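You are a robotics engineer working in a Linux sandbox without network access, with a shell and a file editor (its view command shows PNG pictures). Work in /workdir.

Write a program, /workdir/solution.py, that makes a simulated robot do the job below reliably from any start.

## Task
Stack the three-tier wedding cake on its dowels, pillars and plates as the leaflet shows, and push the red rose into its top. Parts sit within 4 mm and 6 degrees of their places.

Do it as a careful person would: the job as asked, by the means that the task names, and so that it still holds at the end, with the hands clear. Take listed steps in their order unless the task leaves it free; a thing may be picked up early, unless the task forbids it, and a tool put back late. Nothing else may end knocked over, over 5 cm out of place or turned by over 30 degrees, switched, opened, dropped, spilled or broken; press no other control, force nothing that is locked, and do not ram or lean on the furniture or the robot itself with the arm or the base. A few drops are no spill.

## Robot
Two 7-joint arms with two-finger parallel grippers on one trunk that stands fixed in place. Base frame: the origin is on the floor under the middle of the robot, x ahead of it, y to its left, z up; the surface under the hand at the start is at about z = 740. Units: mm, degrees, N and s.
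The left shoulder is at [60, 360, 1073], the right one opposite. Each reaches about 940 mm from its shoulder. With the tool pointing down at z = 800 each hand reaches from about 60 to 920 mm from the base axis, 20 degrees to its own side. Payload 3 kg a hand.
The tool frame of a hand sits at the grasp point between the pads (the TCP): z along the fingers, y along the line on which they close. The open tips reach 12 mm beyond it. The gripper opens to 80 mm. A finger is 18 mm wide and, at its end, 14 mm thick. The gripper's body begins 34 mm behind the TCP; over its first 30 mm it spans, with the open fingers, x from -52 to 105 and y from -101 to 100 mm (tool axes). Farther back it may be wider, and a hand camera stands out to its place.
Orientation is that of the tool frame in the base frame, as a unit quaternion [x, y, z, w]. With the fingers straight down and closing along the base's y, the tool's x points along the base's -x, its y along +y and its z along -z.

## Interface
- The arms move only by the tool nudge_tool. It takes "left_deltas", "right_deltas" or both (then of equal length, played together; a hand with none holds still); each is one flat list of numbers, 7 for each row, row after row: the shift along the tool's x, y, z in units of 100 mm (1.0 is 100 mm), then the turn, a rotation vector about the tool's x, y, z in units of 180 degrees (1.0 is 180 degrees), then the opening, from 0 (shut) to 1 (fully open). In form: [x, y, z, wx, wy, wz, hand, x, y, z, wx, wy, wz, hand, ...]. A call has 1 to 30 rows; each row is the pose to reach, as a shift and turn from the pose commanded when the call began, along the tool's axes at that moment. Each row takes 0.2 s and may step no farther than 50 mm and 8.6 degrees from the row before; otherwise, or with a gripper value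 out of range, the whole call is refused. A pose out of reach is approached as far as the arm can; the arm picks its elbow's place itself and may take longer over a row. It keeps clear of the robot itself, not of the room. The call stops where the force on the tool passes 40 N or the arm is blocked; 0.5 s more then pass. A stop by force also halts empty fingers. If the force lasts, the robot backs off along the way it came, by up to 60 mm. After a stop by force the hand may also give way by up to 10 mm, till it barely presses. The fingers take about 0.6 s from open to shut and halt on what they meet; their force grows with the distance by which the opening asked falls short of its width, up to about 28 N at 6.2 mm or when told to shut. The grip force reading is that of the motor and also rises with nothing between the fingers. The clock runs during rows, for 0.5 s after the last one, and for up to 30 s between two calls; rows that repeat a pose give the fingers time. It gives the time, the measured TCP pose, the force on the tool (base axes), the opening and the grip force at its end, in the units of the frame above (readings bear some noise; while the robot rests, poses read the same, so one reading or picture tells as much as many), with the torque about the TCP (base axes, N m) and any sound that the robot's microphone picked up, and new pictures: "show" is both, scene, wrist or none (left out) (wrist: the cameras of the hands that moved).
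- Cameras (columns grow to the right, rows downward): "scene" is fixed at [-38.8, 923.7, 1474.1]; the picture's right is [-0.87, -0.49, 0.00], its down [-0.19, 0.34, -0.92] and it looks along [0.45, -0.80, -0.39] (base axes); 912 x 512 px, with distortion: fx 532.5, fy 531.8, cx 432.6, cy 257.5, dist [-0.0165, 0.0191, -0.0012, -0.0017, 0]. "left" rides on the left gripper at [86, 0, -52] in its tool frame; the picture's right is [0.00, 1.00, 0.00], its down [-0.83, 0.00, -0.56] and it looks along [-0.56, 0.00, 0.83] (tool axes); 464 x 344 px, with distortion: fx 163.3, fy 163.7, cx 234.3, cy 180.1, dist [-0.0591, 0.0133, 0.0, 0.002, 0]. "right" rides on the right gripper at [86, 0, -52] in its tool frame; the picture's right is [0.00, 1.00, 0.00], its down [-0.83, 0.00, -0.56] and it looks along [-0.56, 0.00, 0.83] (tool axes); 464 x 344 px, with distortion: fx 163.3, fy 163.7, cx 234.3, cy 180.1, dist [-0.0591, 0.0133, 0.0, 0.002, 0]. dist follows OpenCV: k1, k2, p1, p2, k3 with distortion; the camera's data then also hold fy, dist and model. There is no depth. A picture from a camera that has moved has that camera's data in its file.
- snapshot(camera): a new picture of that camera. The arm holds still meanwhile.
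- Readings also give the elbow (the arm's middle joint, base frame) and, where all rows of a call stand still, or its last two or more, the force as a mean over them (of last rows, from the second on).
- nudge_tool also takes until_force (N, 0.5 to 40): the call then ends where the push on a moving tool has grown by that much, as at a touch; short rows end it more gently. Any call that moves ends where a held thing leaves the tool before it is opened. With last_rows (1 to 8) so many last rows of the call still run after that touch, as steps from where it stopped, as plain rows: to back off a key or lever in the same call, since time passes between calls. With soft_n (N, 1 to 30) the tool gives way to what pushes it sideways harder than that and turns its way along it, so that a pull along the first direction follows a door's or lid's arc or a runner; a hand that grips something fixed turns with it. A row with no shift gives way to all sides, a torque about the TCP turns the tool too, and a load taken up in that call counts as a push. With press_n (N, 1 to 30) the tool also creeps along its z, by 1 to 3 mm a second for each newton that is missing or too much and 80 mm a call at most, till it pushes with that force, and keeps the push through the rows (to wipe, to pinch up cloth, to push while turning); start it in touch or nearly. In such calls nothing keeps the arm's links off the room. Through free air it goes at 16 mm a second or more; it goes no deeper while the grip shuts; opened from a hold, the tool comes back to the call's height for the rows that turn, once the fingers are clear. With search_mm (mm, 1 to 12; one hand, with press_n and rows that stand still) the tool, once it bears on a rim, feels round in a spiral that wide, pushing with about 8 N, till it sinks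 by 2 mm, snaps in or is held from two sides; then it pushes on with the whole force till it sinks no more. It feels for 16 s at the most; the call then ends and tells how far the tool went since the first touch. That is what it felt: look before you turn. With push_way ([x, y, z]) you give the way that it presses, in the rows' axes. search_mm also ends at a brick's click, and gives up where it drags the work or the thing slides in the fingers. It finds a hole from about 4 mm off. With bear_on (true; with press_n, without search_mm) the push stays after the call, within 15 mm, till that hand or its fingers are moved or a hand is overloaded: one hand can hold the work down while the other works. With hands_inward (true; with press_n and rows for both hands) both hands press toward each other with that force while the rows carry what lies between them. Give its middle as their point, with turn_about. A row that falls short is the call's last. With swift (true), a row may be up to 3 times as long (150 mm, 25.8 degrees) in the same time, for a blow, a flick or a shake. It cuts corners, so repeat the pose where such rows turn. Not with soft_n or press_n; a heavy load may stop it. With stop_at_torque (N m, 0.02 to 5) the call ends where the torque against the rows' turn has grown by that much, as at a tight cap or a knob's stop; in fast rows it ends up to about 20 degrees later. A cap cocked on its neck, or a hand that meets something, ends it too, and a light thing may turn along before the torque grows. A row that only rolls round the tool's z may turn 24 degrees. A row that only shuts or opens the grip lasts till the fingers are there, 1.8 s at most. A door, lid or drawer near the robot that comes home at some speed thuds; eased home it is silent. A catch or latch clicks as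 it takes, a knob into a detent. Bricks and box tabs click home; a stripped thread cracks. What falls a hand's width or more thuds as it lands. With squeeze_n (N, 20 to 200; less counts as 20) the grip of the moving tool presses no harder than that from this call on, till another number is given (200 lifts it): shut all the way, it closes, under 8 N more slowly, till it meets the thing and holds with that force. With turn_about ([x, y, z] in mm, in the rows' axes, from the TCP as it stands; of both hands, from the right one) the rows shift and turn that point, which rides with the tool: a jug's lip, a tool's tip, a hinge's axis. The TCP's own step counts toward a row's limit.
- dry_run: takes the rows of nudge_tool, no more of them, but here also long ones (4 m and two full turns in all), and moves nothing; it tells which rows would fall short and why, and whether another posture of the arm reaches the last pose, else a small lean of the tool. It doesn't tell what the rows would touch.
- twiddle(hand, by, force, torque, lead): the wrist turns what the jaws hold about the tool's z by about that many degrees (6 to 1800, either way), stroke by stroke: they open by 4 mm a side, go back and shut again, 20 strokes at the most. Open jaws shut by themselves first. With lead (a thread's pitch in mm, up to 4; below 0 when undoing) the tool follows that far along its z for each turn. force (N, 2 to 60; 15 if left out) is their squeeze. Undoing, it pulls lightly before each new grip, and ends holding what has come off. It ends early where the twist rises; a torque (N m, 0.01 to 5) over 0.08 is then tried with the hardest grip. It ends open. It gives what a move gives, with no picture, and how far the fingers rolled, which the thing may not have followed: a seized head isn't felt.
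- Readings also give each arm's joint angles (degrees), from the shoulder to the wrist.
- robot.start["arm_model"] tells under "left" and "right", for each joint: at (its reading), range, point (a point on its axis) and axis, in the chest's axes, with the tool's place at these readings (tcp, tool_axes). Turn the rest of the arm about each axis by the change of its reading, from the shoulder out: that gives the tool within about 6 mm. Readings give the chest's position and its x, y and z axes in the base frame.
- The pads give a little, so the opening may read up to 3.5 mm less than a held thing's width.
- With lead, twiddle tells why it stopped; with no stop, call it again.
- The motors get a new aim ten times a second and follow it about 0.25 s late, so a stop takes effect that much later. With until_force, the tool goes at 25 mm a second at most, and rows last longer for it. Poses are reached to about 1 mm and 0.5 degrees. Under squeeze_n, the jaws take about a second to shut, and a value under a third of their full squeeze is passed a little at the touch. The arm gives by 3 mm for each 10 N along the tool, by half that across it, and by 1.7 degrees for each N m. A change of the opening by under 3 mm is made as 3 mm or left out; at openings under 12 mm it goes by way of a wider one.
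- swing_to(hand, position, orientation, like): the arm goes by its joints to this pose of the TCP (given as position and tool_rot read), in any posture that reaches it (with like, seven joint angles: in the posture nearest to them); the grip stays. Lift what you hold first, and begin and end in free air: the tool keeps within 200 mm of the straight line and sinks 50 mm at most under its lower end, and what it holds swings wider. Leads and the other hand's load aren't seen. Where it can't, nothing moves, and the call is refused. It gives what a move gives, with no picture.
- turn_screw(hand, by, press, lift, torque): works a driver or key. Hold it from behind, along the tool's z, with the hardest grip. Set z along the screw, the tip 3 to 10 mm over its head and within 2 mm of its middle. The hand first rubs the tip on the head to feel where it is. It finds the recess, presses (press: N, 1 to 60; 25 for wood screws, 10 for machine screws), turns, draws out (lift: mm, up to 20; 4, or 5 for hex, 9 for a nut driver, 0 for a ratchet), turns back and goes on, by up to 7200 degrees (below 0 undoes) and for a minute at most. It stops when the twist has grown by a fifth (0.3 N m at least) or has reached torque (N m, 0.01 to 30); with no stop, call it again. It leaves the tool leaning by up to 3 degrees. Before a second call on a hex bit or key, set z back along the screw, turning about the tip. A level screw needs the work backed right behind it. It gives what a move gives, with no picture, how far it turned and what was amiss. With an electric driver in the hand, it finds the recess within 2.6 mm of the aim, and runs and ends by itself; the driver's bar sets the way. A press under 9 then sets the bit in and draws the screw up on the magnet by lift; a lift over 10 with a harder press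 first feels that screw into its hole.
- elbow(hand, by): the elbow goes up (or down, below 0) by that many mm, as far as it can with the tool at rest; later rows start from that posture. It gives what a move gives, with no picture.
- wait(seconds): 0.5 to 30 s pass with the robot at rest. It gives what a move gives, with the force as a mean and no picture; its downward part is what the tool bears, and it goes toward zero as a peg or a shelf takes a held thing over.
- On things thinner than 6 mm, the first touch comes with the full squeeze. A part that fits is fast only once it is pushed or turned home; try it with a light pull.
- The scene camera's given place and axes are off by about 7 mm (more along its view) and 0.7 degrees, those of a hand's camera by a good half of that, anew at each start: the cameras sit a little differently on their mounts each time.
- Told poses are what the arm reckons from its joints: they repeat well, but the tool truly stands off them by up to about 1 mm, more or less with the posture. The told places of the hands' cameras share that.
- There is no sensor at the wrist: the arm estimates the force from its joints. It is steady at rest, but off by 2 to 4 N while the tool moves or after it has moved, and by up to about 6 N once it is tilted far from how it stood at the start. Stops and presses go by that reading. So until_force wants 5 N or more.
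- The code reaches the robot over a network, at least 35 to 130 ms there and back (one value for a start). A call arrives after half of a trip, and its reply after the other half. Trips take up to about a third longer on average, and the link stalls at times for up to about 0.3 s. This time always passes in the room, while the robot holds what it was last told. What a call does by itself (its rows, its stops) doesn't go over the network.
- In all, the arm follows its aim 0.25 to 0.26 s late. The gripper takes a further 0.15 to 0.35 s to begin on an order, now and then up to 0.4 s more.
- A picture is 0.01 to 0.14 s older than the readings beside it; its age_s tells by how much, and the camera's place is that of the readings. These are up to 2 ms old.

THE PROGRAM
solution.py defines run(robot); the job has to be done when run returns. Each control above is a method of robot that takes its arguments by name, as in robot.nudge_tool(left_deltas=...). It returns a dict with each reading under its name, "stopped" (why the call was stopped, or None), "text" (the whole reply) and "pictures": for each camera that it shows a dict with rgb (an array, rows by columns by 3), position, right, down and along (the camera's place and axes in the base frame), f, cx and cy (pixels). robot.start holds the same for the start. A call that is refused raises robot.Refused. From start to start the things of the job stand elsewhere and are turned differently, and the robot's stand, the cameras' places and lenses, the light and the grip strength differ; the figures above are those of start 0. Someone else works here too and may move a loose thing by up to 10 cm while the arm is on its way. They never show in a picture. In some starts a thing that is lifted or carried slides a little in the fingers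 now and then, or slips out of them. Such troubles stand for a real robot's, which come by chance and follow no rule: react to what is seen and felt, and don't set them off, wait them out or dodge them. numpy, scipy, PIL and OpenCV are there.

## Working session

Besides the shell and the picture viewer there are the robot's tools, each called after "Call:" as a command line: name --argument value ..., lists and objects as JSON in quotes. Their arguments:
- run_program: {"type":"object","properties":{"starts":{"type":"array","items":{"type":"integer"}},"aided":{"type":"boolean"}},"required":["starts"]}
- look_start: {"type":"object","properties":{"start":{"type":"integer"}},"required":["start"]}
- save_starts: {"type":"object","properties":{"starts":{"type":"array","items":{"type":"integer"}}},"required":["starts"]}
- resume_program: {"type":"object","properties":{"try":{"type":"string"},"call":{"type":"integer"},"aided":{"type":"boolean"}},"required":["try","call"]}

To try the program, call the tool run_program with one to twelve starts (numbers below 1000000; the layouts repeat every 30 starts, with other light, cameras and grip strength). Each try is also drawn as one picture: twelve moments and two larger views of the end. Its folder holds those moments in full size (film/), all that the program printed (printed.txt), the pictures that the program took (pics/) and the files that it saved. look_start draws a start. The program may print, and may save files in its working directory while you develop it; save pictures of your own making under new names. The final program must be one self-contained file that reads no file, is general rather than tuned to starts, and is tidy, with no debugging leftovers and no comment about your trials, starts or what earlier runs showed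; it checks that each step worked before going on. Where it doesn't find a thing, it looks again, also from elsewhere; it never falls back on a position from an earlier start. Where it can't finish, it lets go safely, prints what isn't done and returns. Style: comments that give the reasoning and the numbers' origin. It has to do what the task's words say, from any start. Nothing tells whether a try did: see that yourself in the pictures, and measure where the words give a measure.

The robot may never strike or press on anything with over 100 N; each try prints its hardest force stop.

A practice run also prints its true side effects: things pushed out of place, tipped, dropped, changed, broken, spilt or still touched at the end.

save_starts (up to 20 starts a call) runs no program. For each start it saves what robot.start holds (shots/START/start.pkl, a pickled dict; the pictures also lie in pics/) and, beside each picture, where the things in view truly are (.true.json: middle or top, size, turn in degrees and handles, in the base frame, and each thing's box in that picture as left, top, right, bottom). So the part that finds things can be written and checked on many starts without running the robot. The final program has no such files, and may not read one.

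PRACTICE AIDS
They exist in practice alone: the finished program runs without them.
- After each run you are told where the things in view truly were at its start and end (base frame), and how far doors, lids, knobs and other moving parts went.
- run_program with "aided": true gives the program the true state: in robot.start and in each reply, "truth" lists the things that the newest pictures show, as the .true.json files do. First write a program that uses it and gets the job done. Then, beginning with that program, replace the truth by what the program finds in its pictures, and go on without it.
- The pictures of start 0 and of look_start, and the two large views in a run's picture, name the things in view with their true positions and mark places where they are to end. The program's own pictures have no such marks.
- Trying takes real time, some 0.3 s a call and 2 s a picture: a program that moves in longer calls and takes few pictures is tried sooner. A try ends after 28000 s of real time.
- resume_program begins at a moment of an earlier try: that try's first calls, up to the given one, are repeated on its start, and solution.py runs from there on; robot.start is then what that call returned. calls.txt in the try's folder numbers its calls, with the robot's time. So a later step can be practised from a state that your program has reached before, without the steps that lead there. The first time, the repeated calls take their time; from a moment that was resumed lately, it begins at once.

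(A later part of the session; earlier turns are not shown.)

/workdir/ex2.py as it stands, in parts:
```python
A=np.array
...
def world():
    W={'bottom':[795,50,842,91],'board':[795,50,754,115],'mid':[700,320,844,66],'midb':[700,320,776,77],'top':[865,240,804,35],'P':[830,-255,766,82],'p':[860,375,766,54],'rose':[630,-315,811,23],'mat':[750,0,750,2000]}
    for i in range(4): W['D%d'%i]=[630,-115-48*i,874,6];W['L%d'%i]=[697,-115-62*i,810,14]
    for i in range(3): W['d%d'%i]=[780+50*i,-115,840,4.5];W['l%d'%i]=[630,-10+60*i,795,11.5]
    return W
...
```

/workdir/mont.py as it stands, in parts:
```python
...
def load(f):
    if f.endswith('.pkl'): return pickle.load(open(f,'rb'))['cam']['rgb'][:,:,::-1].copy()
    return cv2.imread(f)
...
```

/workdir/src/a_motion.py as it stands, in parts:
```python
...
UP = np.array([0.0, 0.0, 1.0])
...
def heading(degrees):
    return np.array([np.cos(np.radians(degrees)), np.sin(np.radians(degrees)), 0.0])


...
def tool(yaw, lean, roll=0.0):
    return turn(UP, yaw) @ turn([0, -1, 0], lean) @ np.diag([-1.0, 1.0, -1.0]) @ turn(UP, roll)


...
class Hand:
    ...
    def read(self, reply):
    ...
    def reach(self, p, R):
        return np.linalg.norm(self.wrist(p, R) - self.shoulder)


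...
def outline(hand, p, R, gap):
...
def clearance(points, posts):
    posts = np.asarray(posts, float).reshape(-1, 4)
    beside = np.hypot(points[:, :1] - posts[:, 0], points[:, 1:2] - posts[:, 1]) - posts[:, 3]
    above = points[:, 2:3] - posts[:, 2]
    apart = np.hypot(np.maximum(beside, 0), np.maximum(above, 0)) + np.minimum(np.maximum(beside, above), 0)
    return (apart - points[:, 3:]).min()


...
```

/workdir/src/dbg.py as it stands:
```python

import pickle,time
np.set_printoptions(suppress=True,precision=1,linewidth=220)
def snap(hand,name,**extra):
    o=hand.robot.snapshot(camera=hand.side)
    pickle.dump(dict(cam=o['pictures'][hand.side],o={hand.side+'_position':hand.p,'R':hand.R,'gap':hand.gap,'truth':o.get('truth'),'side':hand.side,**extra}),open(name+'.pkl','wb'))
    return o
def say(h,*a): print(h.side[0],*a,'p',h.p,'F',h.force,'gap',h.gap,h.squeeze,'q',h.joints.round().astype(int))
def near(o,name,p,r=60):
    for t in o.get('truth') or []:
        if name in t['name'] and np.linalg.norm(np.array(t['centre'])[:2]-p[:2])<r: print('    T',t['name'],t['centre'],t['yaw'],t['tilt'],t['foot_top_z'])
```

View /workdir/start0/pics/000_scene.png

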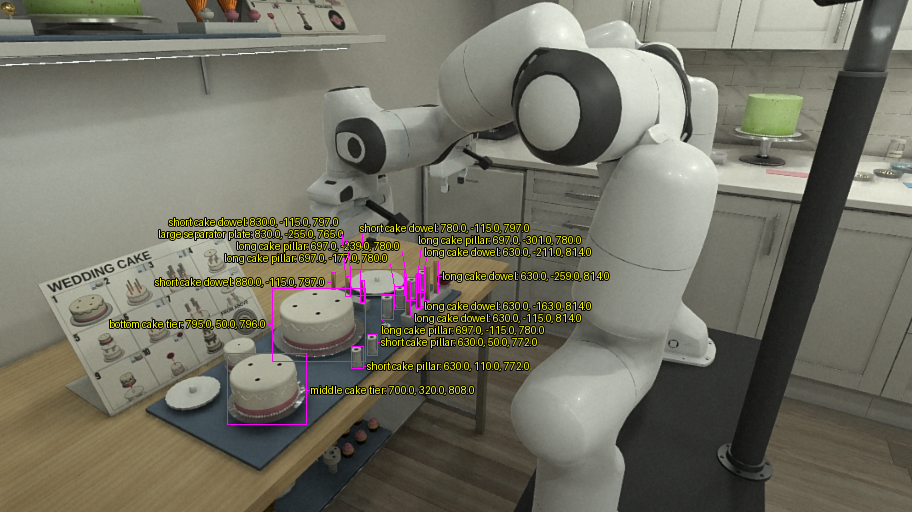

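```bash
cd /workdir; cat cal0.py; cat meas.py; cat mont.py; ls runs/020_start3 runs/020_start3/film; tail -40 runs/020_start3/printed.txt
```

```text
import numpy as np,cv2,pickle,glob
from scipy.spatial.transform import Rotation as Rot
from scipy.optimize import least_squares
np.set_printoptions(suppress=True,precision=2,linewidth=200)
class V:
    def __init__(s,f):
        d=pickle.load(open(f,'rb'));s.name=f.split('/')[-1][:-4];c=s.c=d['cam'];s.o=d['o'];s.rgb=c['rgb']
        s.p0=np.array(c['position']);s.R0=np.array([c['right'],c['down'],c['along']]).T
        s.K=np.array([[c['f'],0,c['cx']],[0,c['fy'],c['cy']],[0,0,1]]);s.D=np.array(c['dist'],float);s.m=np.zeros(6)
    def pose(s,m=None):
        m=s.m if m is None else m
        return s.p0+s.R0@m[:3],s.R0@Rot.from_rotvec(np.radians(m[3:6])).as_matrix()
    def proj(s,P,m=None):
        p,R=s.pose(m);Q=(np.atleast_2d(P)-p)@R;x,y=Q[:,0]/Q[:,2],Q[:,1]/Q[:,2];r=x*x+y*y;k1,k2,p1,p2,k3=s.D
        g=1+k1*r+k2*r*r+k3*r**3
        return np.c_[(x*g+2*p1*x*y+p2*(r+2*x*x))*s.K[0,0]+s.K[0,2],(y*g+p1*(r+2*y*y)+2*p2*x*y)*s.K[1,1]+s.K[1,2]]
    def ray(s,uv,m=None):
        p,R=s.pose(m);n=cv2.undistortPointsIter(np.array(uv,float).reshape(-1,1,2),s.K,s.D,None,None,(3,30,1e-9))[:,0]
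        d=np.c_[n,np.ones(len(n))]@R.T;return p,d/np.linalg.norm(d,axis=1)[:,None]
    def atz(s,uv,z):
        p,d=s.ray(uv);return p+d*((z-p[2])/d[:,2])[:,None]
def dots(rgb):
    g=cv2.GaussianBlur(rgb.astype(np.float32).mean(2),(0,0),.6)
    bg=cv2.morphologyEx(g,cv2.MORPH_CLOSE,cv2.getStructuringElement(cv2.MORPH_ELLIPSE,(25,25)))
    r=g/bg;n,lab,st,ce=cv2.connectedComponentsWithStats((r<.55).astype(np.uint8));out=[]
    for i in range(1,n):
        x,y,w,h,a=st[i]
        if a<5 or a>500 or x<4 or y<4 or x+w>460 or y+h>340: continue
        sl=np.s_[y-4:y+h+4,x-4:x+w+4];m=(lab[sl]==i).astype(np.uint8)
        m2=cv2.dilate(m,np.ones((5,5)))>0;ring=(cv2.dilate(m,np.ones((9,9)))>0)&~m2
        b=g[sl][ring]
        if b.std()>.08*b.mean() or g[sl][m>0].min()>.35*b.mean(): continue
        w_=np.clip(.9-g[sl]/np.median(b),0,.7)*m2;yy,xx=np.mgrid[sl]
        out.append(((w_*xx).sum()/w_.sum(),(w_*yy).sum()/w_.sum(),a))
    return np.array(out).reshape(-1,3)
H0=np.array([[795+a,50+b,842] for a in(-35,35) for b in(-35,35)]+[[700+35*np.cos(t),320+35*np.sin(t),844] for t in np.radians([0,120,240])]+[[870,220,800]],float)
def calib(vs,H=H0,fix=False,verbose=True):
    obs=[]
    for v in vs:
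        for d in dots(v.rgb):
            e=np.linalg.norm(v.proj(H)-d[:2],axis=1);j=e.argmin()
            if e[j]<14: obs.append((v,j,d[:2]))
    def f(x):
        P=H if fix else x[6:].reshape(-1,3)
        return np.r_[np.concatenate([v.proj(P[j],x[:6])[0]-u for v,j,u in obs]),x[:3]/40,x[3:6]/4,(x[6:]-H.ravel())/500]
    r=least_squares(f,np.r_[np.zeros(6),H.ravel()],loss='soft_l1',f_scale=.5)
    for v in vs:v.m=r.x[:6]
    if verbose:
        res=r.fun[:2*len(obs)]
        print('n',len(obs),'rms',res.std(),'mount',r.x[:6],'sd',np.sqrt(np.diag(np.linalg.inv(r.jac.T@r.jac)))[:6]*res.std());print(r.x[6:].reshape(-1,3))
    return r.x[:6],r.x[6:].reshape(-1,3)
if __name__=='__main__':
    for pat in('l?','r?'):
        calib([V(f) for f in sorted(glob.glob(f'runs/004_start3/{pat}.pkl'))])
from cal0 import *
from scipy.ndimage import map_coordinates
D='runs/004_start3/'
VS={f.split('/')[-1][:-4]:V(f) for f in glob.glob(D+'*.pkl')}
ml,_=calib([VS[k] for k in VS if k[0]=='l'],verbose=False);mr,_=calib([VS[k] for k in VS if k[0]=='r'],verbose=False)
for k,v in VS.items(): v.m=ml if k[0] in'lm' else mr
def circ(c,n=90): t=np.linspace(0,2*np.pi,n,endpoint=False);return np.c_[c[0]+c[3]*np.cos(t),c[1]+c[3]*np.sin(t),np.full(n,c[2])]
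def fitc(names,c,sign=1,w=3,fixz=False):
    c=np.array(c,float)
    for it in range(3):
        E=[]
        for k in names:
            v=VS[k];g=cv2.GaussianBlur(((v.rgb.astype(np.float32)/255)**2.2).mean(2)*255,(0,0),.7)
            u=v.proj(circ(c));t=np.roll(u,1,0)-np.roll(u,-1,0);n=np.c_[t[:,1],-t[:,0]];n/=np.linalg.norm(n,axis=1)[:,None];n*=np.sign((n*(u-u.mean(0))).sum())
            s=np.arange(-w,w+.01,.1);P=u[:,None]+s[None,:,None]*n[:,None];I=map_coordinates(g,[P[...,1],P[...,0]],order=3)
            G=-sign*np.gradient(I,axis=1)*10;j=G.argmax(1);ok=(j>0)&(j<len(s)-1)&(G.max(1)>3)
            if ok.any(): E.append((v,P[np.arange(len(j)),j][ok]))
        def f(x):
            return np.r_[np.concatenate([np.linalg.norm(v.atz(u,x[2])[:,:2]-x[:2],axis=1)-x[3] for v,u in E]),(x[2]-c[2])*(100 if fixz else .01)]
        r=least_squares(f,c,loss='cauchy',f_scale=.5);c=r.x
    print(names,c,'mad',np.median(abs(r.fun)).round(2),len(r.fun));return c
def ortho(k,c,ax,w,h,s=10):
    """picture resampled on the vertical plane through c, across the view"""
    v=VS[k] if isinstance(k,str) else k;c=np.array(c,float);p,_=v.pose();d=c-p;d[2]=0;d/=np.linalg.norm(d);e=np.array([d[1],-d[0],0])
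    X,Z=np.meshgrid(np.arange(-w,w,1/s),np.arange(h,-h,-1/s));P=c+X.reshape(-1,1)*e+Z.reshape(-1,1)*[0,0,1]
    u=v.proj(P).reshape(*X.shape,2).astype(np.float32);im=cv2.remap(v.rgb[:,:,::-1],u[...,0],u[...,1],cv2.INTER_CUBIC)
    im=(255*(im/255.)**.6).astype(np.uint8)
    for z in range(int(np.ceil((c[2]-h)/5))*5,int(c[2]+h),5):
        y=int((c[2]+h-z)*s);cv2.line(im,(0,y),(25,y),(0,255,255));
        if z%10==0: cv2.putText(im,str(z),(27,y+4),0,.45,(0,0,255))
        for x in range(-int(w//10)*10,int(w),10): cv2.circle(im,(int((x+w)*s),y),1,(0,255,0),-1)
    print(k,'cam',p,'e',e);return im
if __name__=='__main__':
    for k in sorted(VS):
        v=VS[k];sd='left' if k[0] in 'lm' else 'right';R=Rot.from_quat(v.o[sd+'_tool_rot']).as_matrix();print(k,v.p0-v.o[sd+'_position']-R@[86,0,-51.3],np.degrees(Rot.from_matrix(v.R0@(R@np.array([[0,-.8269,-.5623],[1,0,0],[0,-.5623,.8269]])).T).as_rotvec()),v.o[sd+'_position'])
    fitc(['r3','r4','r5','r6'],[829,-255,767,81])
    fitc(['l7','l8','l2','l5'],[870,354,764,54],w=6)
    fitc(['l7','l8'],[870,219,797,32],w=5)
    fitc(['l6','l1','l0'],[795,49,838,90])
    fitc(['l5','l3','l2'],[700,319,840,62])
    fitc(['r6','r7','r0'],[696,-301,810,13],w=2);fitc(['r6','r7','r0'],[696,-301,810,6.5],-1,w=2)
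    fitc(['l0','l1','l3'],[630,109,795,10.5],w=2);fitc(['l0','l1','l3'],[630,109,795,5],-1,w=2)
    fitc(['l6','l1','l0','l7'],[758.7,85.8,841.2,6],-1,w=2,fixz=True)
    fitc(['l5','l3','l4'],[734.8,319,843.2,5],-1,w=2,fixz=True)
    a=ortho('m0',[870,354,770],0,75,22);b=ortho('m2',[700,319,775],0,100,25,7.5);c=ortho('s0',[829,-255,770],0,100,22,7.5);d=ortho('s1',[630,-320,790],0,37.5,30,10);e=ortho('m0',[870,219,785],0,37.5,30,10)
    cv2.imwrite('v/a.png',cv2.resize(np.vstack([a,b,c,np.hstack([d,e])]),None,fx=.8,fy=.8,interpolation=cv2.INTER_AREA))
import sys,cv2,pickle,numpy as np
def load(f):
    if f.endswith('.pkl'): return pickle.load(open(f,'rb'))['cam']['rgb'][:,:,::-1].copy()
    return cv2.imread(f)
def mont(files,out,k=2,cols=2,flip=True,gam=.75):
    ims=[]
    for f in files:
        f,*crop=f.split(':')
        im=load(f)
        if flip and im.shape[1]==464: im=im[::-1,::-1]
        if crop:
            x,y,w=map(int,crop[0].split(','));im=im[y:y+int(w*344/464),x:x+w]
        im=cv2.resize(im,(int(464*k),int(344*k)),interpolation=cv2.INTER_CUBIC)
        im=(255*(im/255.)**gam).astype(np.uint8)
        cv2.putText(im,f.split('/')[-1],(5,20),0,.6,(0,255,255),2);ims.append(im)
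    while len(ims)%cols: ims.append(ims[0]*0)
    cv2.imwrite(out,np.vstack([np.hstack(ims[i:i+cols]) for i in range(0,len(ims),cols)]))
if __name__=='__main__':
    mont(sys.argv[4:],sys.argv[1],float(sys.argv[2]),int(sys.argv[3]))
runs/020_start3:
Ml0.pkl
Ml1.pkl
Ml2.pkl
Ml3.pkl
Ml4.pkl
Ml5.pkl
Ml9.pkl
Mr0.pkl
Mr1.pkl
Mr5.pkl
Mr9.pkl
Pa.pkl
Pb.pkl
Pc.pkl
Pe.pkl
calls.txt
film
film.png
pics
printed.txt
solution.py
x.pkl

runs/020_start3/film:
00_390s.png
01_390s.png
02_412s.png
03_412s.png
04_435s.png
05_435s.png
06_460s.png
07_460s.png
08_485s.png
09_485s.png
10_488s.png
11_488s.png
    T middle cake tier [700.0, 320.0, 808.0] -90.0 0 [772.0, 844.0]
go [700. 320. 792.] -8 None (array([-0.7,  0.7,  1. ]), array([-0.4,  3.6,  0.1]), array([28, 72, 27, 63, 51, 10, 87])) (array([-0.3, -0.2,  0.2]), array([ 2.5, -1.6, -1.4]), array([-20,  60,   6,  73,  39,  80,  43]))
go [700. 320. 772.] -8 None (array([-2.6,  2.9, -0.2]), array([-4.6,  8.4,  3.3]), array([30, 75, 26, 60, 50, 10, 87])) (array([-0.2,  0.9,  0.1]), array([ 1. , -0.8,  0.1]), array([-20,  62,   6,  71,  39,  79,  43]))
go [700. 320. 772.] 0 None (array([0.1, 0.1, 0.3]), array([-8.5,  7.4,  3.8]), array([30, 77, 26, 57, 50, 11, 88])) (array([ 0.3, -0.4, -0.2]), array([ 1.5, -0.7, -0.5]), array([-20,  62,   6,  72,  40,  79,  42]))
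    T middle cake tier [700.0, 320.0, 808.0] -90.0 0 [772.0, 844.0]
go [700. 320. 772.] 24 None (array([ 3.4, -5.2, -1. ]), array([-5. , -6.4, -0.2]), array([34, 83, 22, 44, 46, 19, 96])) (array([ 0.9,  2.5, -0.5]), array([ 5.2,  5.8, -4. ]), array([-19,  60,   7,  77,  41,  76,  42]))
    T middle cake tier [704.0, 317.0, 816.0] -93.0 3 [774.0, 857.0]
go [700. 320. 787.] 24 None (array([ 0. ,  0.8, -2.3]), array([-3.5, -2.9, -4.8]), array([36, 80, 20, 47, 46, 17, 98])) (array([0. , 0.3, 0. ]), array([ 4.1,  3.7, -3.7]), array([-19,  58,   7,  78,  40,  77,  43]))
    T middle cake tier [701.0, 320.0, 832.0] -96.0 2 [793.0, 870.0]
go [700. 320. 832.] 24 None (array([-0.1, -0.2,  0.2]), array([-1.9, -1.6, -4.9]), array([34, 72, 21, 56, 47, 15, 98])) (array([-0.6, -1.3, -0.4]), array([ 2.5,  3.1, -4.2]), array([-19,  52,   7,  81,  41,  78,  45]))
    T middle cake tier [701.0, 319.0, 878.0] -96.0 0 [841.0, 915.0]
go [700. 320. 942.] 24 None (array([0. , 0.7, 1. ]), array([-1.5, -1.4, -2.7]), array([ 35,  58,  16,  64,  45,  19, 107])) (array([-0.1, -1.1, -0.1]), array([ 1.4,  2.1, -2.9]), array([-20,  41,   8,  83,  41,  84,  50]))
    T middle cake tier [701.0, 320.0, 989.0] -96.0 1 [952.0, 1026.0]
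go [747.5 185.  944.5] 24 None (array([-0.6,  1. ,  0.9]), array([-2.5, -0.2, -2.6]), array([18, 49, 22, 80, 53, 22, 90])) (array([-1. , -1.2, -0.8]), array([ 2.2,  1.3, -3.4]), array([-10,  47,  11,  76,  43,  78,  60]))
    T middle cake tier [748.0, 185.0, 991.0] -96.0 0 [954.0, 1028.0]
go [795.  50. 947.] 24 None (array([-0.3, -0.3,  0.6]), array([-1.7,  0.9, -1.7]), array([ 5, 45, 22, 85, 55, 31, 81])) (array([-0.6, -0.6,  0. ]), array([ 1.8, -0.7, -2.6]), array([ 1, 61, 14, 52, 41, 77, 73]))
    T middle cake tier [796.0, 50.0, 993.0] -96.0 1 [956.0, 1030.0]
go [795.  50. 929.] 24 None (array([-0.1,  0.3, -0.3]), array([-0.4,  0.9, -2.3]), array([ 5, 47, 23, 84, 56, 31, 79])) (array([0.2, 0.4, 0.3]), array([ 2.6,  0.6, -3.1]), array([ 1, 62, 13, 52, 41, 76, 72]))
    T middle cake tier [796.0, 50.0, 975.0] -96.0 1 [937.0, 1013.0]
go [795.   50.  928.5] 20 None (array([0.4, 0.3, 0.8]), array([ 0.5,  1.7, -3.1]), array([ 5, 46, 23, 85, 56, 31, 79])) (array([-0.1, -0.6, -0.7]), array([ 2.8, -0.6, -2.3]), array([ 0, 63, 14, 52, 41, 76, 71]))
    T middle cake tier [797.0, 50.0, 972.0] -95.0 1 [935.0, 1009.0]
go [795.   50.  928.5] 16 None (array([ 0. ,  0.4, -0.8]), array([-0.8,  3.5, -4.1]), array([ 4, 46, 23, 86, 56, 31, 79])) (array([0.1, 0.6, 0.5]), array([-0.8, -2.5, -3. ]), array([ 0, 63, 14, 51, 41, 77, 71]))
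    T middle cake tier [796.0, 49.0, 970.0] -94.0 1 [932.0, 1007.0]
go [795.   50.  928.5] 12 None (array([-0.1, -0.8,  0.3]), array([-0.5,  0.9, -3.2]), array([ 3, 46, 23, 86, 56, 31, 77])) (array([ 0. , -0.2,  0.5]), array([-0.1,  1.3, -3.3]), array([ 0, 63, 13, 51, 41, 77, 72]))
    T middle cake tier [795.0, 47.0, 968.0] -93.0 2 [929.0, 1006.0]
go [795.   50.  928.5] 9 None (array([0.2, 0.3, 0.2]), array([-0.5,  1.9, -3.3]), array([ 3, 45, 23, 87, 56, 31, 78])) (array([-0.5,  0.3, -0.3]), array([ 0.2,  0. , -2.2]), array([ 0, 62, 13, 52, 41, 76, 71]))
    T middle cake tier [794.0, 47.0, 965.0] -93.0 4 [923.0, 1007.0]
go [795.   50.  928.5] 6 None (array([-0.2, -0.5,  0.3]), array([ 0.5,  0.2, -0.9]), array([ 3, 45, 24, 88, 57, 31, 77])) (array([ 0.3, -0. ,  0.2]), array([-0.1, -0.8, -1.4]), array([ 0, 63, 13, 51, 41, 77, 71]))
    T middle cake tier [792.0, 48.0, 958.0] -93.0 12 [903.0, 1013.0]
go [795.  50. 921.] -3 None (array([-0.1,  0.3,  0. ]), array([ 0. ,  0.8, -0.6]), array([ 2, 45, 24, 88, 57, 32, 76])) (array([0. , 0.2, 0.5]), array([ 1.7, -0.9, -0.7]), array([-1, 64, 13, 49, 41, 78, 71]))
    T middle cake tier [788.0, 44.0, 957.0] -92.0 11 [902.0, 1013.0]
go [795.  50. 921.] -25 None (array([-0.3,  0.1,  0. ]), array([-1.2,  3. , -1.1]), array([-1, 43, 24, 92, 59, 32, 73])) (array([-0. , -0.6, -0.5]), array([ 0.3, -1. , -0.4]), array([-2, 66, 13, 45, 40, 81, 71]))
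    T middle cake tier [792.0, 34.0, 955.0] -90.0 10 [903.0, 1007.0]
go [ 795.   50. 1037.] -60 None (array([ 0.3,  0.1, -0.2]), array([-1. ,  1.3, -0.8]), array([-4, 29, 22, 97, 56, 40, 81])) (array([-0. ,  0. ,  0.5]), array([ 0.8, -0.3,  0.4]), array([-4, 68, 14, 28, 38, 95, 81]))
    T middle cake tier [791.0, 35.0, 955.0] -90.0 10 [902.0, 1008.0]
    T bottom cake tier [798.0, 48.0, 796.0] -91.0 0 [750.0, 842.0]
    T long cake pillar [835.0, 84.0, 872.0] -70.0 0 [842.0, 902.0]
    T large separator plate [798.0, 48.0, 906.0] -91.0 0 [891.0, 921.0]
    T middle cake tier [791.0, 35.0, 955.0] -90.0 10 [902.0, 1008.0]
    T wedding cake board [755.0, 50.0, 758.0] -90.0 0 [740.0, 776.0]
```

```bash
cd /workdir; ls v pics runs/003_start0 runs/004_start3 runs/007_start3 | head -120; cat start0/pics/000_scene.json | head -50; ls shots/0 shots/0/pics
```

```text
pics:

runs/003_start0:
calls.txt
film
film.png
l0.pkl
l10.pkl
l11.pkl
l12.pkl
l20.pkl
l21.pkl
l22.pkl
l3.pkl
l4.pkl
l5.pkl
l6.pkl
pics
printed.txt
r0.pkl
r1.pkl
r2.pkl
r3.pkl
solution.py

runs/004_start3:
calls.txt
film
film.png
l0.pkl
l1.pkl
l2.pkl
l3.pkl
l4.pkl
l5.pkl
l6.pkl
l7.pkl
l8.pkl
m0.pkl
m1.pkl
m2.pkl
pics
printed.txt
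r0.pkl
r1.pkl
r2.pkl
r3.pkl
r4.pkl
r5.pkl
r6.pkl
r7.pkl
s0.pkl
s1.pkl
solution.py

runs/007_start3:
calls.txt
d0.pkl
d1.pkl
d2.pkl
d3.pkl
d4.pkl
d5.pkl
d6.pkl
e-20.pkl
e0-2.pkl
e00.pkl
e02.pkl
e20.pkl
e30.pkl
f-20.pkl
f0-2.pkl
f00.pkl
f02.pkl
f20.pkl
f30.pkl
film
film.png
p0.pkl
p1.pkl
p2.pkl
p3.pkl
p4.pkl
p5.pkl
p6.pkl
pics
printed.txt
q0.pkl
q1.pkl
q2.pkl
q3.pkl
q4.pkl
q5.pkl
q6.pkl
solution.py

v:
a.png
b.png
{"position": [-38.8, 923.7, 1474.1], "right": [-0.873, -0.4877, 0.0], "down": [-0.1921, 0.3439, -0.9191], "along": [0.4483, -0.8024, -0.3939], "f": 532.5, "cx": 432.6, "cy": 257.5, "fy": 531.8, "dist": [-0.0165, 0.0191, -0.0012, -0.0017, 0], "model": "radial", "age_s": 0.055}shots/0:
pics
start.pkl

shots/0/pics:
000_left.json
000_left.png
000_left.true.json
000_right.json
000_right.png
000_right.true.json
000_scene.json
000_scene.png
000_scene.true.json
```

```bash
cd /workdir; python3 mont.py v/a.png 1.5 2 runs/003_start0/l20.pkl runs/003_start0/l21.pkl runs/004_start3/m2.pkl runs/004_start3/m0.pkl
```

```text
(no output)
```

View /workdir/v/a.png

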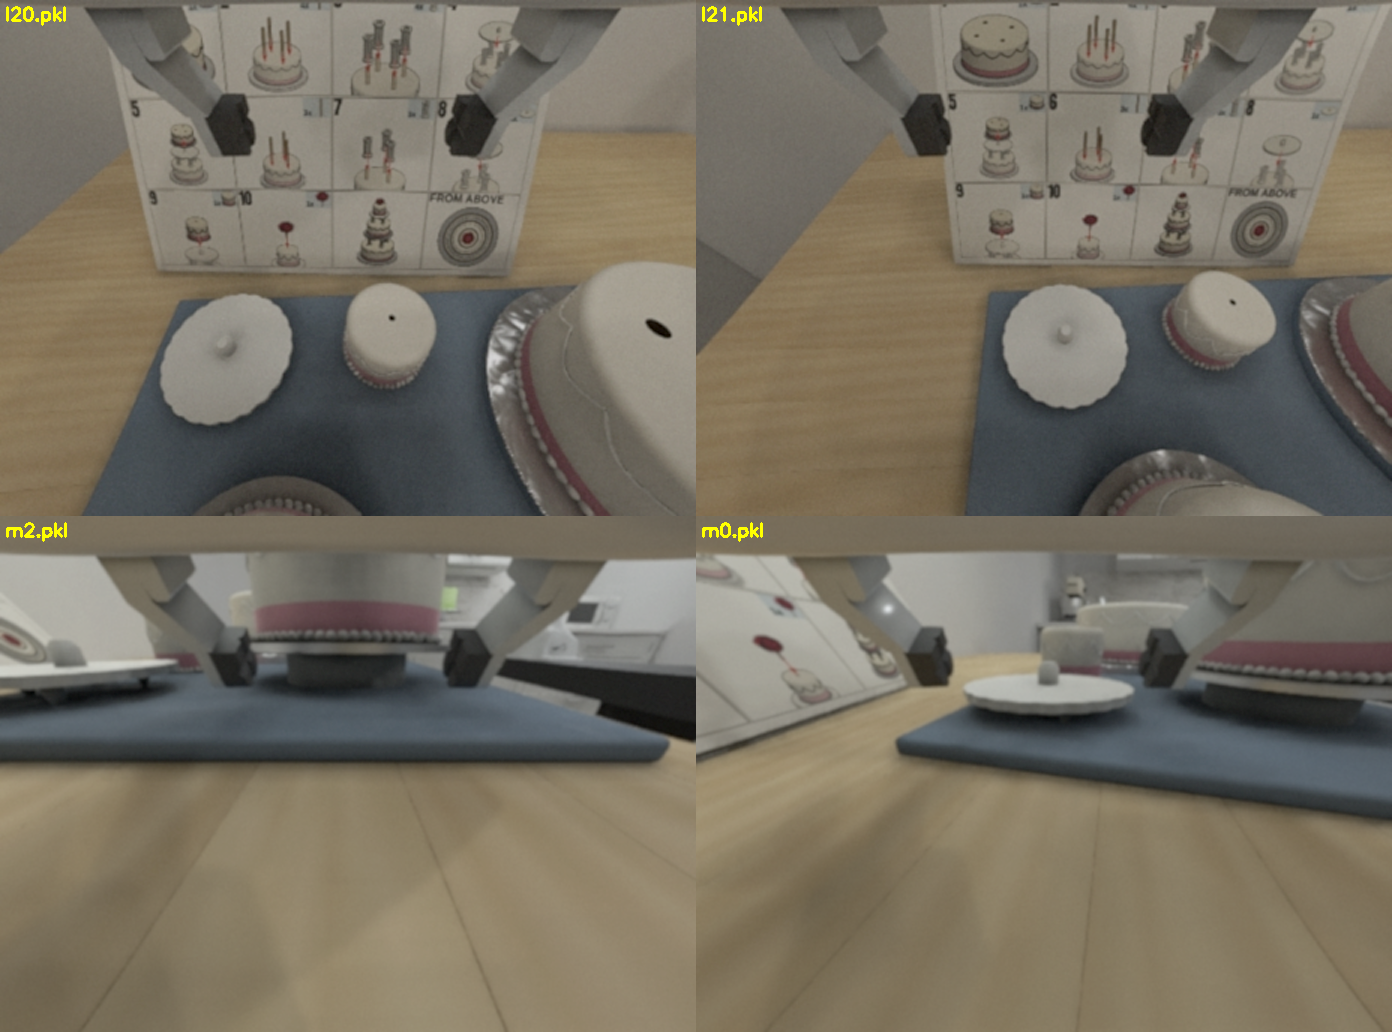

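```bash
cd /workdir; cat > tmp.py <<'E'
exec(open('src/a_motion.py').read());exec(open('src/dbg.py').read());exec(open('ex2.py').read())
import pickle
class Rb: start=pickle.load(open('shots/0/start.pkl','rb'))
r,l=Hand(Rb,'right'),Hand(Rb,'left')
W=world()
for k in list(W):
    if k[0] in 'DLP': del W[k]
W['P']=[795,50,907,82]
def fork(c,yaw,depth,lean,gap,z):
    t=np.radians(lean);f=12*np.sin(t)+9*np.cos(t)
    return A(c,float)-heading(yaw)*(np.sqrt(76.5**2-gap**2/4)-depth+f)+z*UP,tool(yaw,lean,180)
for h,ys in((r,(50,56,62,68,74,80)),(l,(-94,-100,-106,-112,-118))):
  for lean in(42,46,52):
    print(h.side,lean)
    for y in ys:
        out=[]
        for d in(-6,13):
            p,R=fork([700,320,772],y,d,lean,56,-6);pts=outline(h,p,R,56)
            cl={k:clearance(pts,[v]) for k,v in W.items() if k not in('mid','midb','mat')};k=min(cl,key=cl.get);out+=[k,round(cl[k])]
        out+=['cake',round(clearance(pts,[[700,320,844+13/np.tan(np.radians(lean))-6,64]])),'reach',round(h.reach(p,R)),round(h.reach(p+180*UP,R))]
        p,R=fork([795,50,907],y,-8,lean,56,16);out+=[round(h.reach(p,R))]
        print('  ',y,out)
E
python3 tmp.py; grep -n "top" runs/00[5-9]_start3/printed.txt runs/01[0-1]_start3/printed.txt | head -30
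```

```text
right 42
   50 ['l2', 23, 'l2', 30, 'cake', 1, 'reach', 691, 658, 561]
   56 ['l2', 13, 'l1', 24, 'cake', 1, 'reach', 692, 660, 571]
   62 ['l2', 16, 'l1', 16, 'cake', 1, 'reach', 695, 664, 583]
   68 ['bottom', 12, 'l1', 9, 'cake', 1, 'reach', 700, 671, 598]
   74 ['bottom', 6, 'l1', 4, 'cake', 1, 'reach', 706, 679, 615]
   80 ['bottom', 0, 'l1', 2, 'cake', 1, 'reach', 715, 690, 634]
right 46
   50 ['l2', 19, 'l2', 26, 'cake', 1, 'reach', 689, 653, 556]
   56 ['l2', 5, 'l1', 20, 'cake', 1, 'reach', 690, 655, 565]
   62 ['l2', 8, 'l1', 13, 'cake', 1, 'reach', 693, 659, 578]
   68 ['l2', 10, 'l1', 5, 'cake', 1, 'reach', 697, 665, 593]
   74 ['l1', 3, 'l1', -3, 'cake', 1, 'reach', 703, 673, 610]
   80 ['l1', -4, 'l1', -8, 'cake', 1, 'reach', 712, 684, 630]
right 52
   50 ['l2', 18, 'l2', 19, 'cake', 1, 'reach', 690, 647, 550]
   56 ['l2', -1, 'l2', 7, 'cake', 1, 'reach', 690, 649, 559]
   62 ['l2', 0, 'l2', 9, 'cake', 1, 'reach', 691, 653, 571]
   68 ['l2', 0, 'l1', 8, 'cake', 1, 'reach', 695, 658, 587]
   74 ['bottom', 0, 'l1', -5, 'cake', 1, 'reach', 700, 666, 605]
   80 ['l1', -11, 'l1', -16, 'cake', 1, 'reach', 709, 677, 626]
left 42
   -94 ['p', 31, 'p', 20, 'cake', 1, 'reach', 606, 592, 667]
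   -100 ['p', 18, 'p', 12, 'cake', 1, 'reach', 626, 614, 692]
   -106 ['p', 12, 'p', 12, 'cake', 1, 'reach', 647, 636, 716]
   -112 ['p', 12, 'p', 12, 'cake', 1, 'reach', 666, 657, 741]
   -118 ['p', 7, 'p', 10, 'cake', 1, 'reach', 685, 677, 766]
left 46
   -94 ['p', 30, 'p', 19, 'cake', 1, 'reach', 612, 596, 667]
   -100 ['p', 16, 'p', 9, 'cake', 1, 'reach', 633, 619, 693]
   -106 ['p', 9, 'p', 9, 'cake', 1, 'reach', 654, 642, 718]
   -112 ['p', 9, 'p', 9, 'cake', 1, 'reach', 675, 664, 744]
   -118 ['p', 6, 'p', 9, 'cake', 1, 'reach', 694, 684, 770]
left 52
   -94 ['p', 30, 'p', 18, 'cake', 1, 'reach', 621, 601, 667]
   -100 ['p', 15, 'p', 6, 'cake', 1, 'reach', 644, 626, 694]
   -106 ['p', 5, 'p', 5, 'cake', 1, 'reach', 666, 650, 722]
   -112 ['p', 5, 'p', 5, 'cake', 1, 'reach', 688, 673, 749]
   -118 ['p', 4, 'p', 5, 'cake', 1, 'reach', 709, 696, 776]
runs/005_start3/printed.txt:3:r t 8.7 to [ 570. -420.  730.] err [-29.9  -0.2  -0.1] a 0.2 F [ 0.1 -0.8  1.3] M [-0.02  0.11  0.11] gap 0.0 32.3 q [ -5  32  -2 136   5  12 -11] STOP stopped in row 20 (right hand): the force on the tool changed by as much as was asked; the commanded pose now lies on the row's line, as far along as the tool got stopped in row 20 (right hand): the force on the tool changed by as much as was asked; the commanded pose now lies on the row's line, as far along as the tool got
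runs/005_start3/printed.txt:6:r t 15.2 to [ 570. -420.  700.] err [-38.6   0.4   0.1] a 0.2 F [ 0.  -1.  -0.6] M [0.04 0.25 0.14] gap 0.0 32.3 q [ -6  37  -1 136   5   7 -11] STOP stopped in row 17 (right hand): the force on the tool changed by as much as was asked; the commanded pose now lies on the row's line, as far along as the tool got stopped in row 17 (right hand): the force on the tool changed by as much as was asked; the commanded pose now lies on the row's line, as far along as the tool got
runs/005_start3/printed.txt:9:r t 20.1 to [ 570. -420.  680.] err [-72.6  -0.3  -0.4] a 0.0 F [-1.1 -2.  -1.1] M [ 0.23 -0.09  0.06] gap 0.0 32.7 q [ -7  39   0 140   5   1 -12] STOP stopped in row 9 (right hand): the force on the tool changed by as much as was asked; the commanded pose now lies on the row's line, as far along as the tool got stopped in row 9 (right hand): the force on the tool changed by as much as was asked; the commanded pose now lies on the row's line, as far along as the tool got
runs/005_start3/printed.txt:18:l t 36.0 to [865.5 239.  792. ] err [ 0.3 -0.1  0.6] a 0.2 F [0.67 0.6  0.74] M [-0.11  0.01 -0.05] gap 61.6 2.3 q [ 6 61  4 74 -6 20  3] STOP stopped in row 3 (left hand): the held thing left the tool; the commanded pose is now the measured one stopped in row 3 (left hand): the held thing left the tool; the commanded pose is now the measured one
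runs/006_start3/printed.txt:1:pitch 0 roll 0 TCP above table 12.4 [ 0.34 -1.16  2.33] [-10.  64.  -3.  65.   4.  52.  -3.] stopped in row 19 (right hand): the force on the tool changed by as much as was asked; the commanded pose now lies on the row's line, as far along as 
runs/006_start3/printed.txt:2:pitch 20 roll 0 TCP above table 14.8 [ 0.18 -1.49  0.15] [-11.  56.  -1.  87.   5.  16.  -6.] stopped in row 19 (right hand): the force on the tool changed by as much as was asked; the commanded pose now lies on the row's line, as far along as 
runs/006_start3/printed.txt:3:pitch 25 roll 0 TCP above table 15.2 [ 1.36 -0.54  0.29] [-12.  56.   0.  90.   6.   9.  -7.] stopped in row 20 (right hand): the force on the tool changed by as much as was asked; the commanded pose now lies on the row's line, as far along as 
runs/006_start3/printed.txt:4:pitch 30 roll 0 TCP above table 15.4 [-1.85  1.48  0.59] [-12.  57.   1.  92.   6.   1.  -8.] stopped in row 19 (right hand): the force on the tool changed by as much as was asked; the commanded pose now lies on the row's line, as far along as 
runs/006_start3/printed.txt:5:pitch 35 roll 0 TCP above table 15.4 [-1.68  0.02 -1.6 ] [-14.  58.   3.  94.   5.  -6.  -9.] stopped in row 19 (right hand): the force on the tool changed by as much as was asked; the commanded pose now lies on the row's line, as far along as 
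runs/006_start3/printed.txt:6:pitch 40 roll 0 TCP above table 23.9 [-1.05 -1.07  1.81] [-15.  58.   4.  96.   4. -13.  -9.] stopped in row 17 (right hand): the force on the tool changed by as much as was asked; the commanded pose now lies on the row's line, as far along as 
runs/006_start3/printed.txt:7:pitch 50 roll 0 TCP above table 41.6 [-0.34 -0.7   0.29] [-18.  59.   7.  98.   2. -26.  -9.] stopped in row 12 (right hand): the force on the tool changed by as much as was asked; the commanded pose now lies on the row's line, as far along as 
runs/006_start3/printed.txt:8:pitch 30 roll -180 TCP above table 15.9 [-0.97 -0.82  0.88] [ -29.   59.   15.   88.  -53.    7. -144.] stopped in row 19 (right hand): the force on the tool changed by as much as was asked; the commanded pose now lies on the row's line, as far along as 
runs/006_start3/printed.txt:9:pitch 40 roll -180 TCP above table 15.2 [0.66 0.06 1.15] [ -11.   61.  -12.   87.  -56.  -14. -123.] stopped in row 19 (right hand): the force on the tool changed by as much as was asked; the commanded pose now lies on the row's line, as far along as 
runs/006_start3/printed.txt:10:pitch 50 roll -180 TCP above table 14.3 [ 2.17  1.04 -1.07] [   6.   70.  -34.   89.  -34.  -33. -123.] stopped in row 20 (right hand): the force on the tool changed by as much as was asked; the commanded pose now lies on the row's line, as far along as 
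runs/007_start3/printed.txt:15:r t 26.1 to [830.7  15.2 940. ] err [-0.6 -0.2 10.4] a 0.3 F [-1.1 -0.2  1.4] M [ 0.17 -0.03 -0.03] gap 10.9 42.7 q [ 15  54  17  65 -22  33  12] STOP stopped in row 4 (right hand): the force on the tool changed by as much as was asked; the  stopped in row 4 (right hand): the force on the tool changed by as much as was asked; the commanded pose now lies on the row's line, as far along as the tool got
runs/007_start3/printed.txt:21:r t 35.5 to [828.7  13.2 940. ] err [-0.1  0.5 10.3] a 0.5 F [-0.3 -0.6  1.7] M [ 0.09  0.26 -0.09] gap 10.9 41.9 q [ 15  54  16  66 -22  32  12] STOP stopped in row 6 (right hand): the force on the tool changed by as much as was asked; the  stopped in row 6 (right hand): the force on the tool changed by as much as was asked; the commanded pose now lies on the row's line, as far along as the tool got
runs/007_start3/printed.txt:29:r t 49.9 to [830.7  13.2 850. ] err [ 1.2  0.5 22.6] a 0.7 F [ 0.3 -2.2  2.7] M [ 0.53 -0.06  0.  ] gap 10.9 41.6 q [ 16  61  14  64 -22  26  13] STOP stopped in row 4 (right hand): the force on the tool changed by as much as was asked; the  stopped in row 4 (right hand): the force on the tool changed by as much as was asked; the commanded pose now lies on the row's line, as far along as the tool got
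runs/007_start3/printed.txt:42:r t 66.4 to [830.9  13.2 920. ] err [ 0.44 -0.16 16.4 ] a 0.4 F [ 0.7 -0.2  3. ] M [ 0.12  0.11 -0.08] gap 24.9 41.9 q [ 15  55  16  66 -21  30  12] STOP stopped in row 4 (right hand): the force on the tool changed by as much as was asked; the  stopped in row 4 (right hand): the force on the tool changed by as much as was asked; the commanded pose now lies on the row's line, as far along as the tool got
runs/007_start3/printed.txt:51:r t 77.9 to [ 829.3 -255.   770. ] err [ 6.6  0.6 16.4] a 1.1 F [-0.7 -0.3  0.8] M [0.12 0.05 0.16] gap 31.9 0.0 q [  0  57   8  84 -19  14  13] STOP stopped in row 17 (right hand): the arm was blocked (forearm on something outside); the co the right forearm leant on something, up to 46 N hardest press of base, trunk or arm so far: 46 N stops so far: 1 stopped in row 17 (right hand): the arm was blocked (forearm on something outside); the commanded pose is now the measured one
runs/007_start3/printed.txt:52:r t 79.1 to [ 835.9 -254.4  787.9] err [-0.9  0.2 -1.9] a 0.1 F [-2.32 -0.86  0.91] M [ 0.14 -0.04  0.08] gap 31.9 0.1 q [  0  57   8  85 -19  14  13]  the right forearm leant on something, up to 7 N hardest press of base, trunk or arm so far: 46 N stops so far: 1
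runs/007_start3/printed.txt:53:r t 81.1 to [ 835.9 -254.4  787.9] err [-0.8  0.3 -1.7] a 0.2 F [-2.05 -0.6   1.11] M [ 0.06 -0.03  0.06] gap 12.6 42.1 q [  0  56   8  85 -19  14  13]  the right forearm leant on something, up to 6 N hardest press of base, trunk or arm so far: 46 N stops so far: 1
runs/007_start3/printed.txt:54:r t 82.5 to [ 835.9 -254.4  797.9] err [-1.   0.2 -2.2] a 0.1 F [-0.57 -1.01 -0.31] M [ 0.32  0.3  -0.02] gap 12.6 41.5 q [  0  55   8  85 -19  14  13]  the right forearm leant on something, up to 5 N hardest press of base, trunk or arm so far: 46 N stops so far: 1
runs/007_start3/printed.txt:55:r t 84.1 to [ 835.9 -254.4  897.9] err [-0.6  0.3 -2.4] a 0.2 F [-0.5  -0.94 -0.9 ] M [ 0.08 -0.18  0.19] gap 12.6 41.9 q [ -2  44  11  89 -17  22  11]  hardest press of base, trunk or arm so far: 46 N stops so far: 1
runs/007_start3/printed.txt:57:r t 86.4 to [ 700. -100.  990.] err [-0.2 -0.5 -1.4] a 0.5 F [-1.11 -1.11  0.24] M [0.12 0.02 0.  ] gap 12.6 42.0 q [  1  22  22 112 -15  23   7]  hardest press of base, trunk or arm so far: 46 N stops so far: 1
runs/007_start3/printed.txt:58:l t 89.2 to [ 600.  100. 1000.] err [-0.1  0.3 -0.2] a 0.3 F [ 1.19 -0.37 -1.31] M [ 0.11  0.   -0.21] gap 80.1 0.0 q [ 12   6  15 132  34  18 -54]  hardest press of base, trunk or arm so far: 46 N stops so far: 1
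runs/007_start3/printed.txt:59:l t 91.0 to [645.1  11.5 950.4] err [ 0.22  0.28 -0.15] a 0.2 F [ 0.75 -0.82 -0.85] M [ 0.11 -0.15 -0.25] gap 80.1 0.1 q [  6  25  27 115  54  14 -84]  hardest press of base, trunk or arm so far: 46 N stops so far: 1
runs/007_start3/printed.txt:60:l t 92.3 to [645.5  10.7 966.7] err [ 0.28 -0.26 -0.23] a 0.1 F [ 1.92 -1.19  0.03] M [ 0.29  0.   -0.23] gap 80.1 0.3 q [ 14  22  18 115  41  18 -70]  hardest press of base, trunk or arm so far: 46 N stops so far: 1
```

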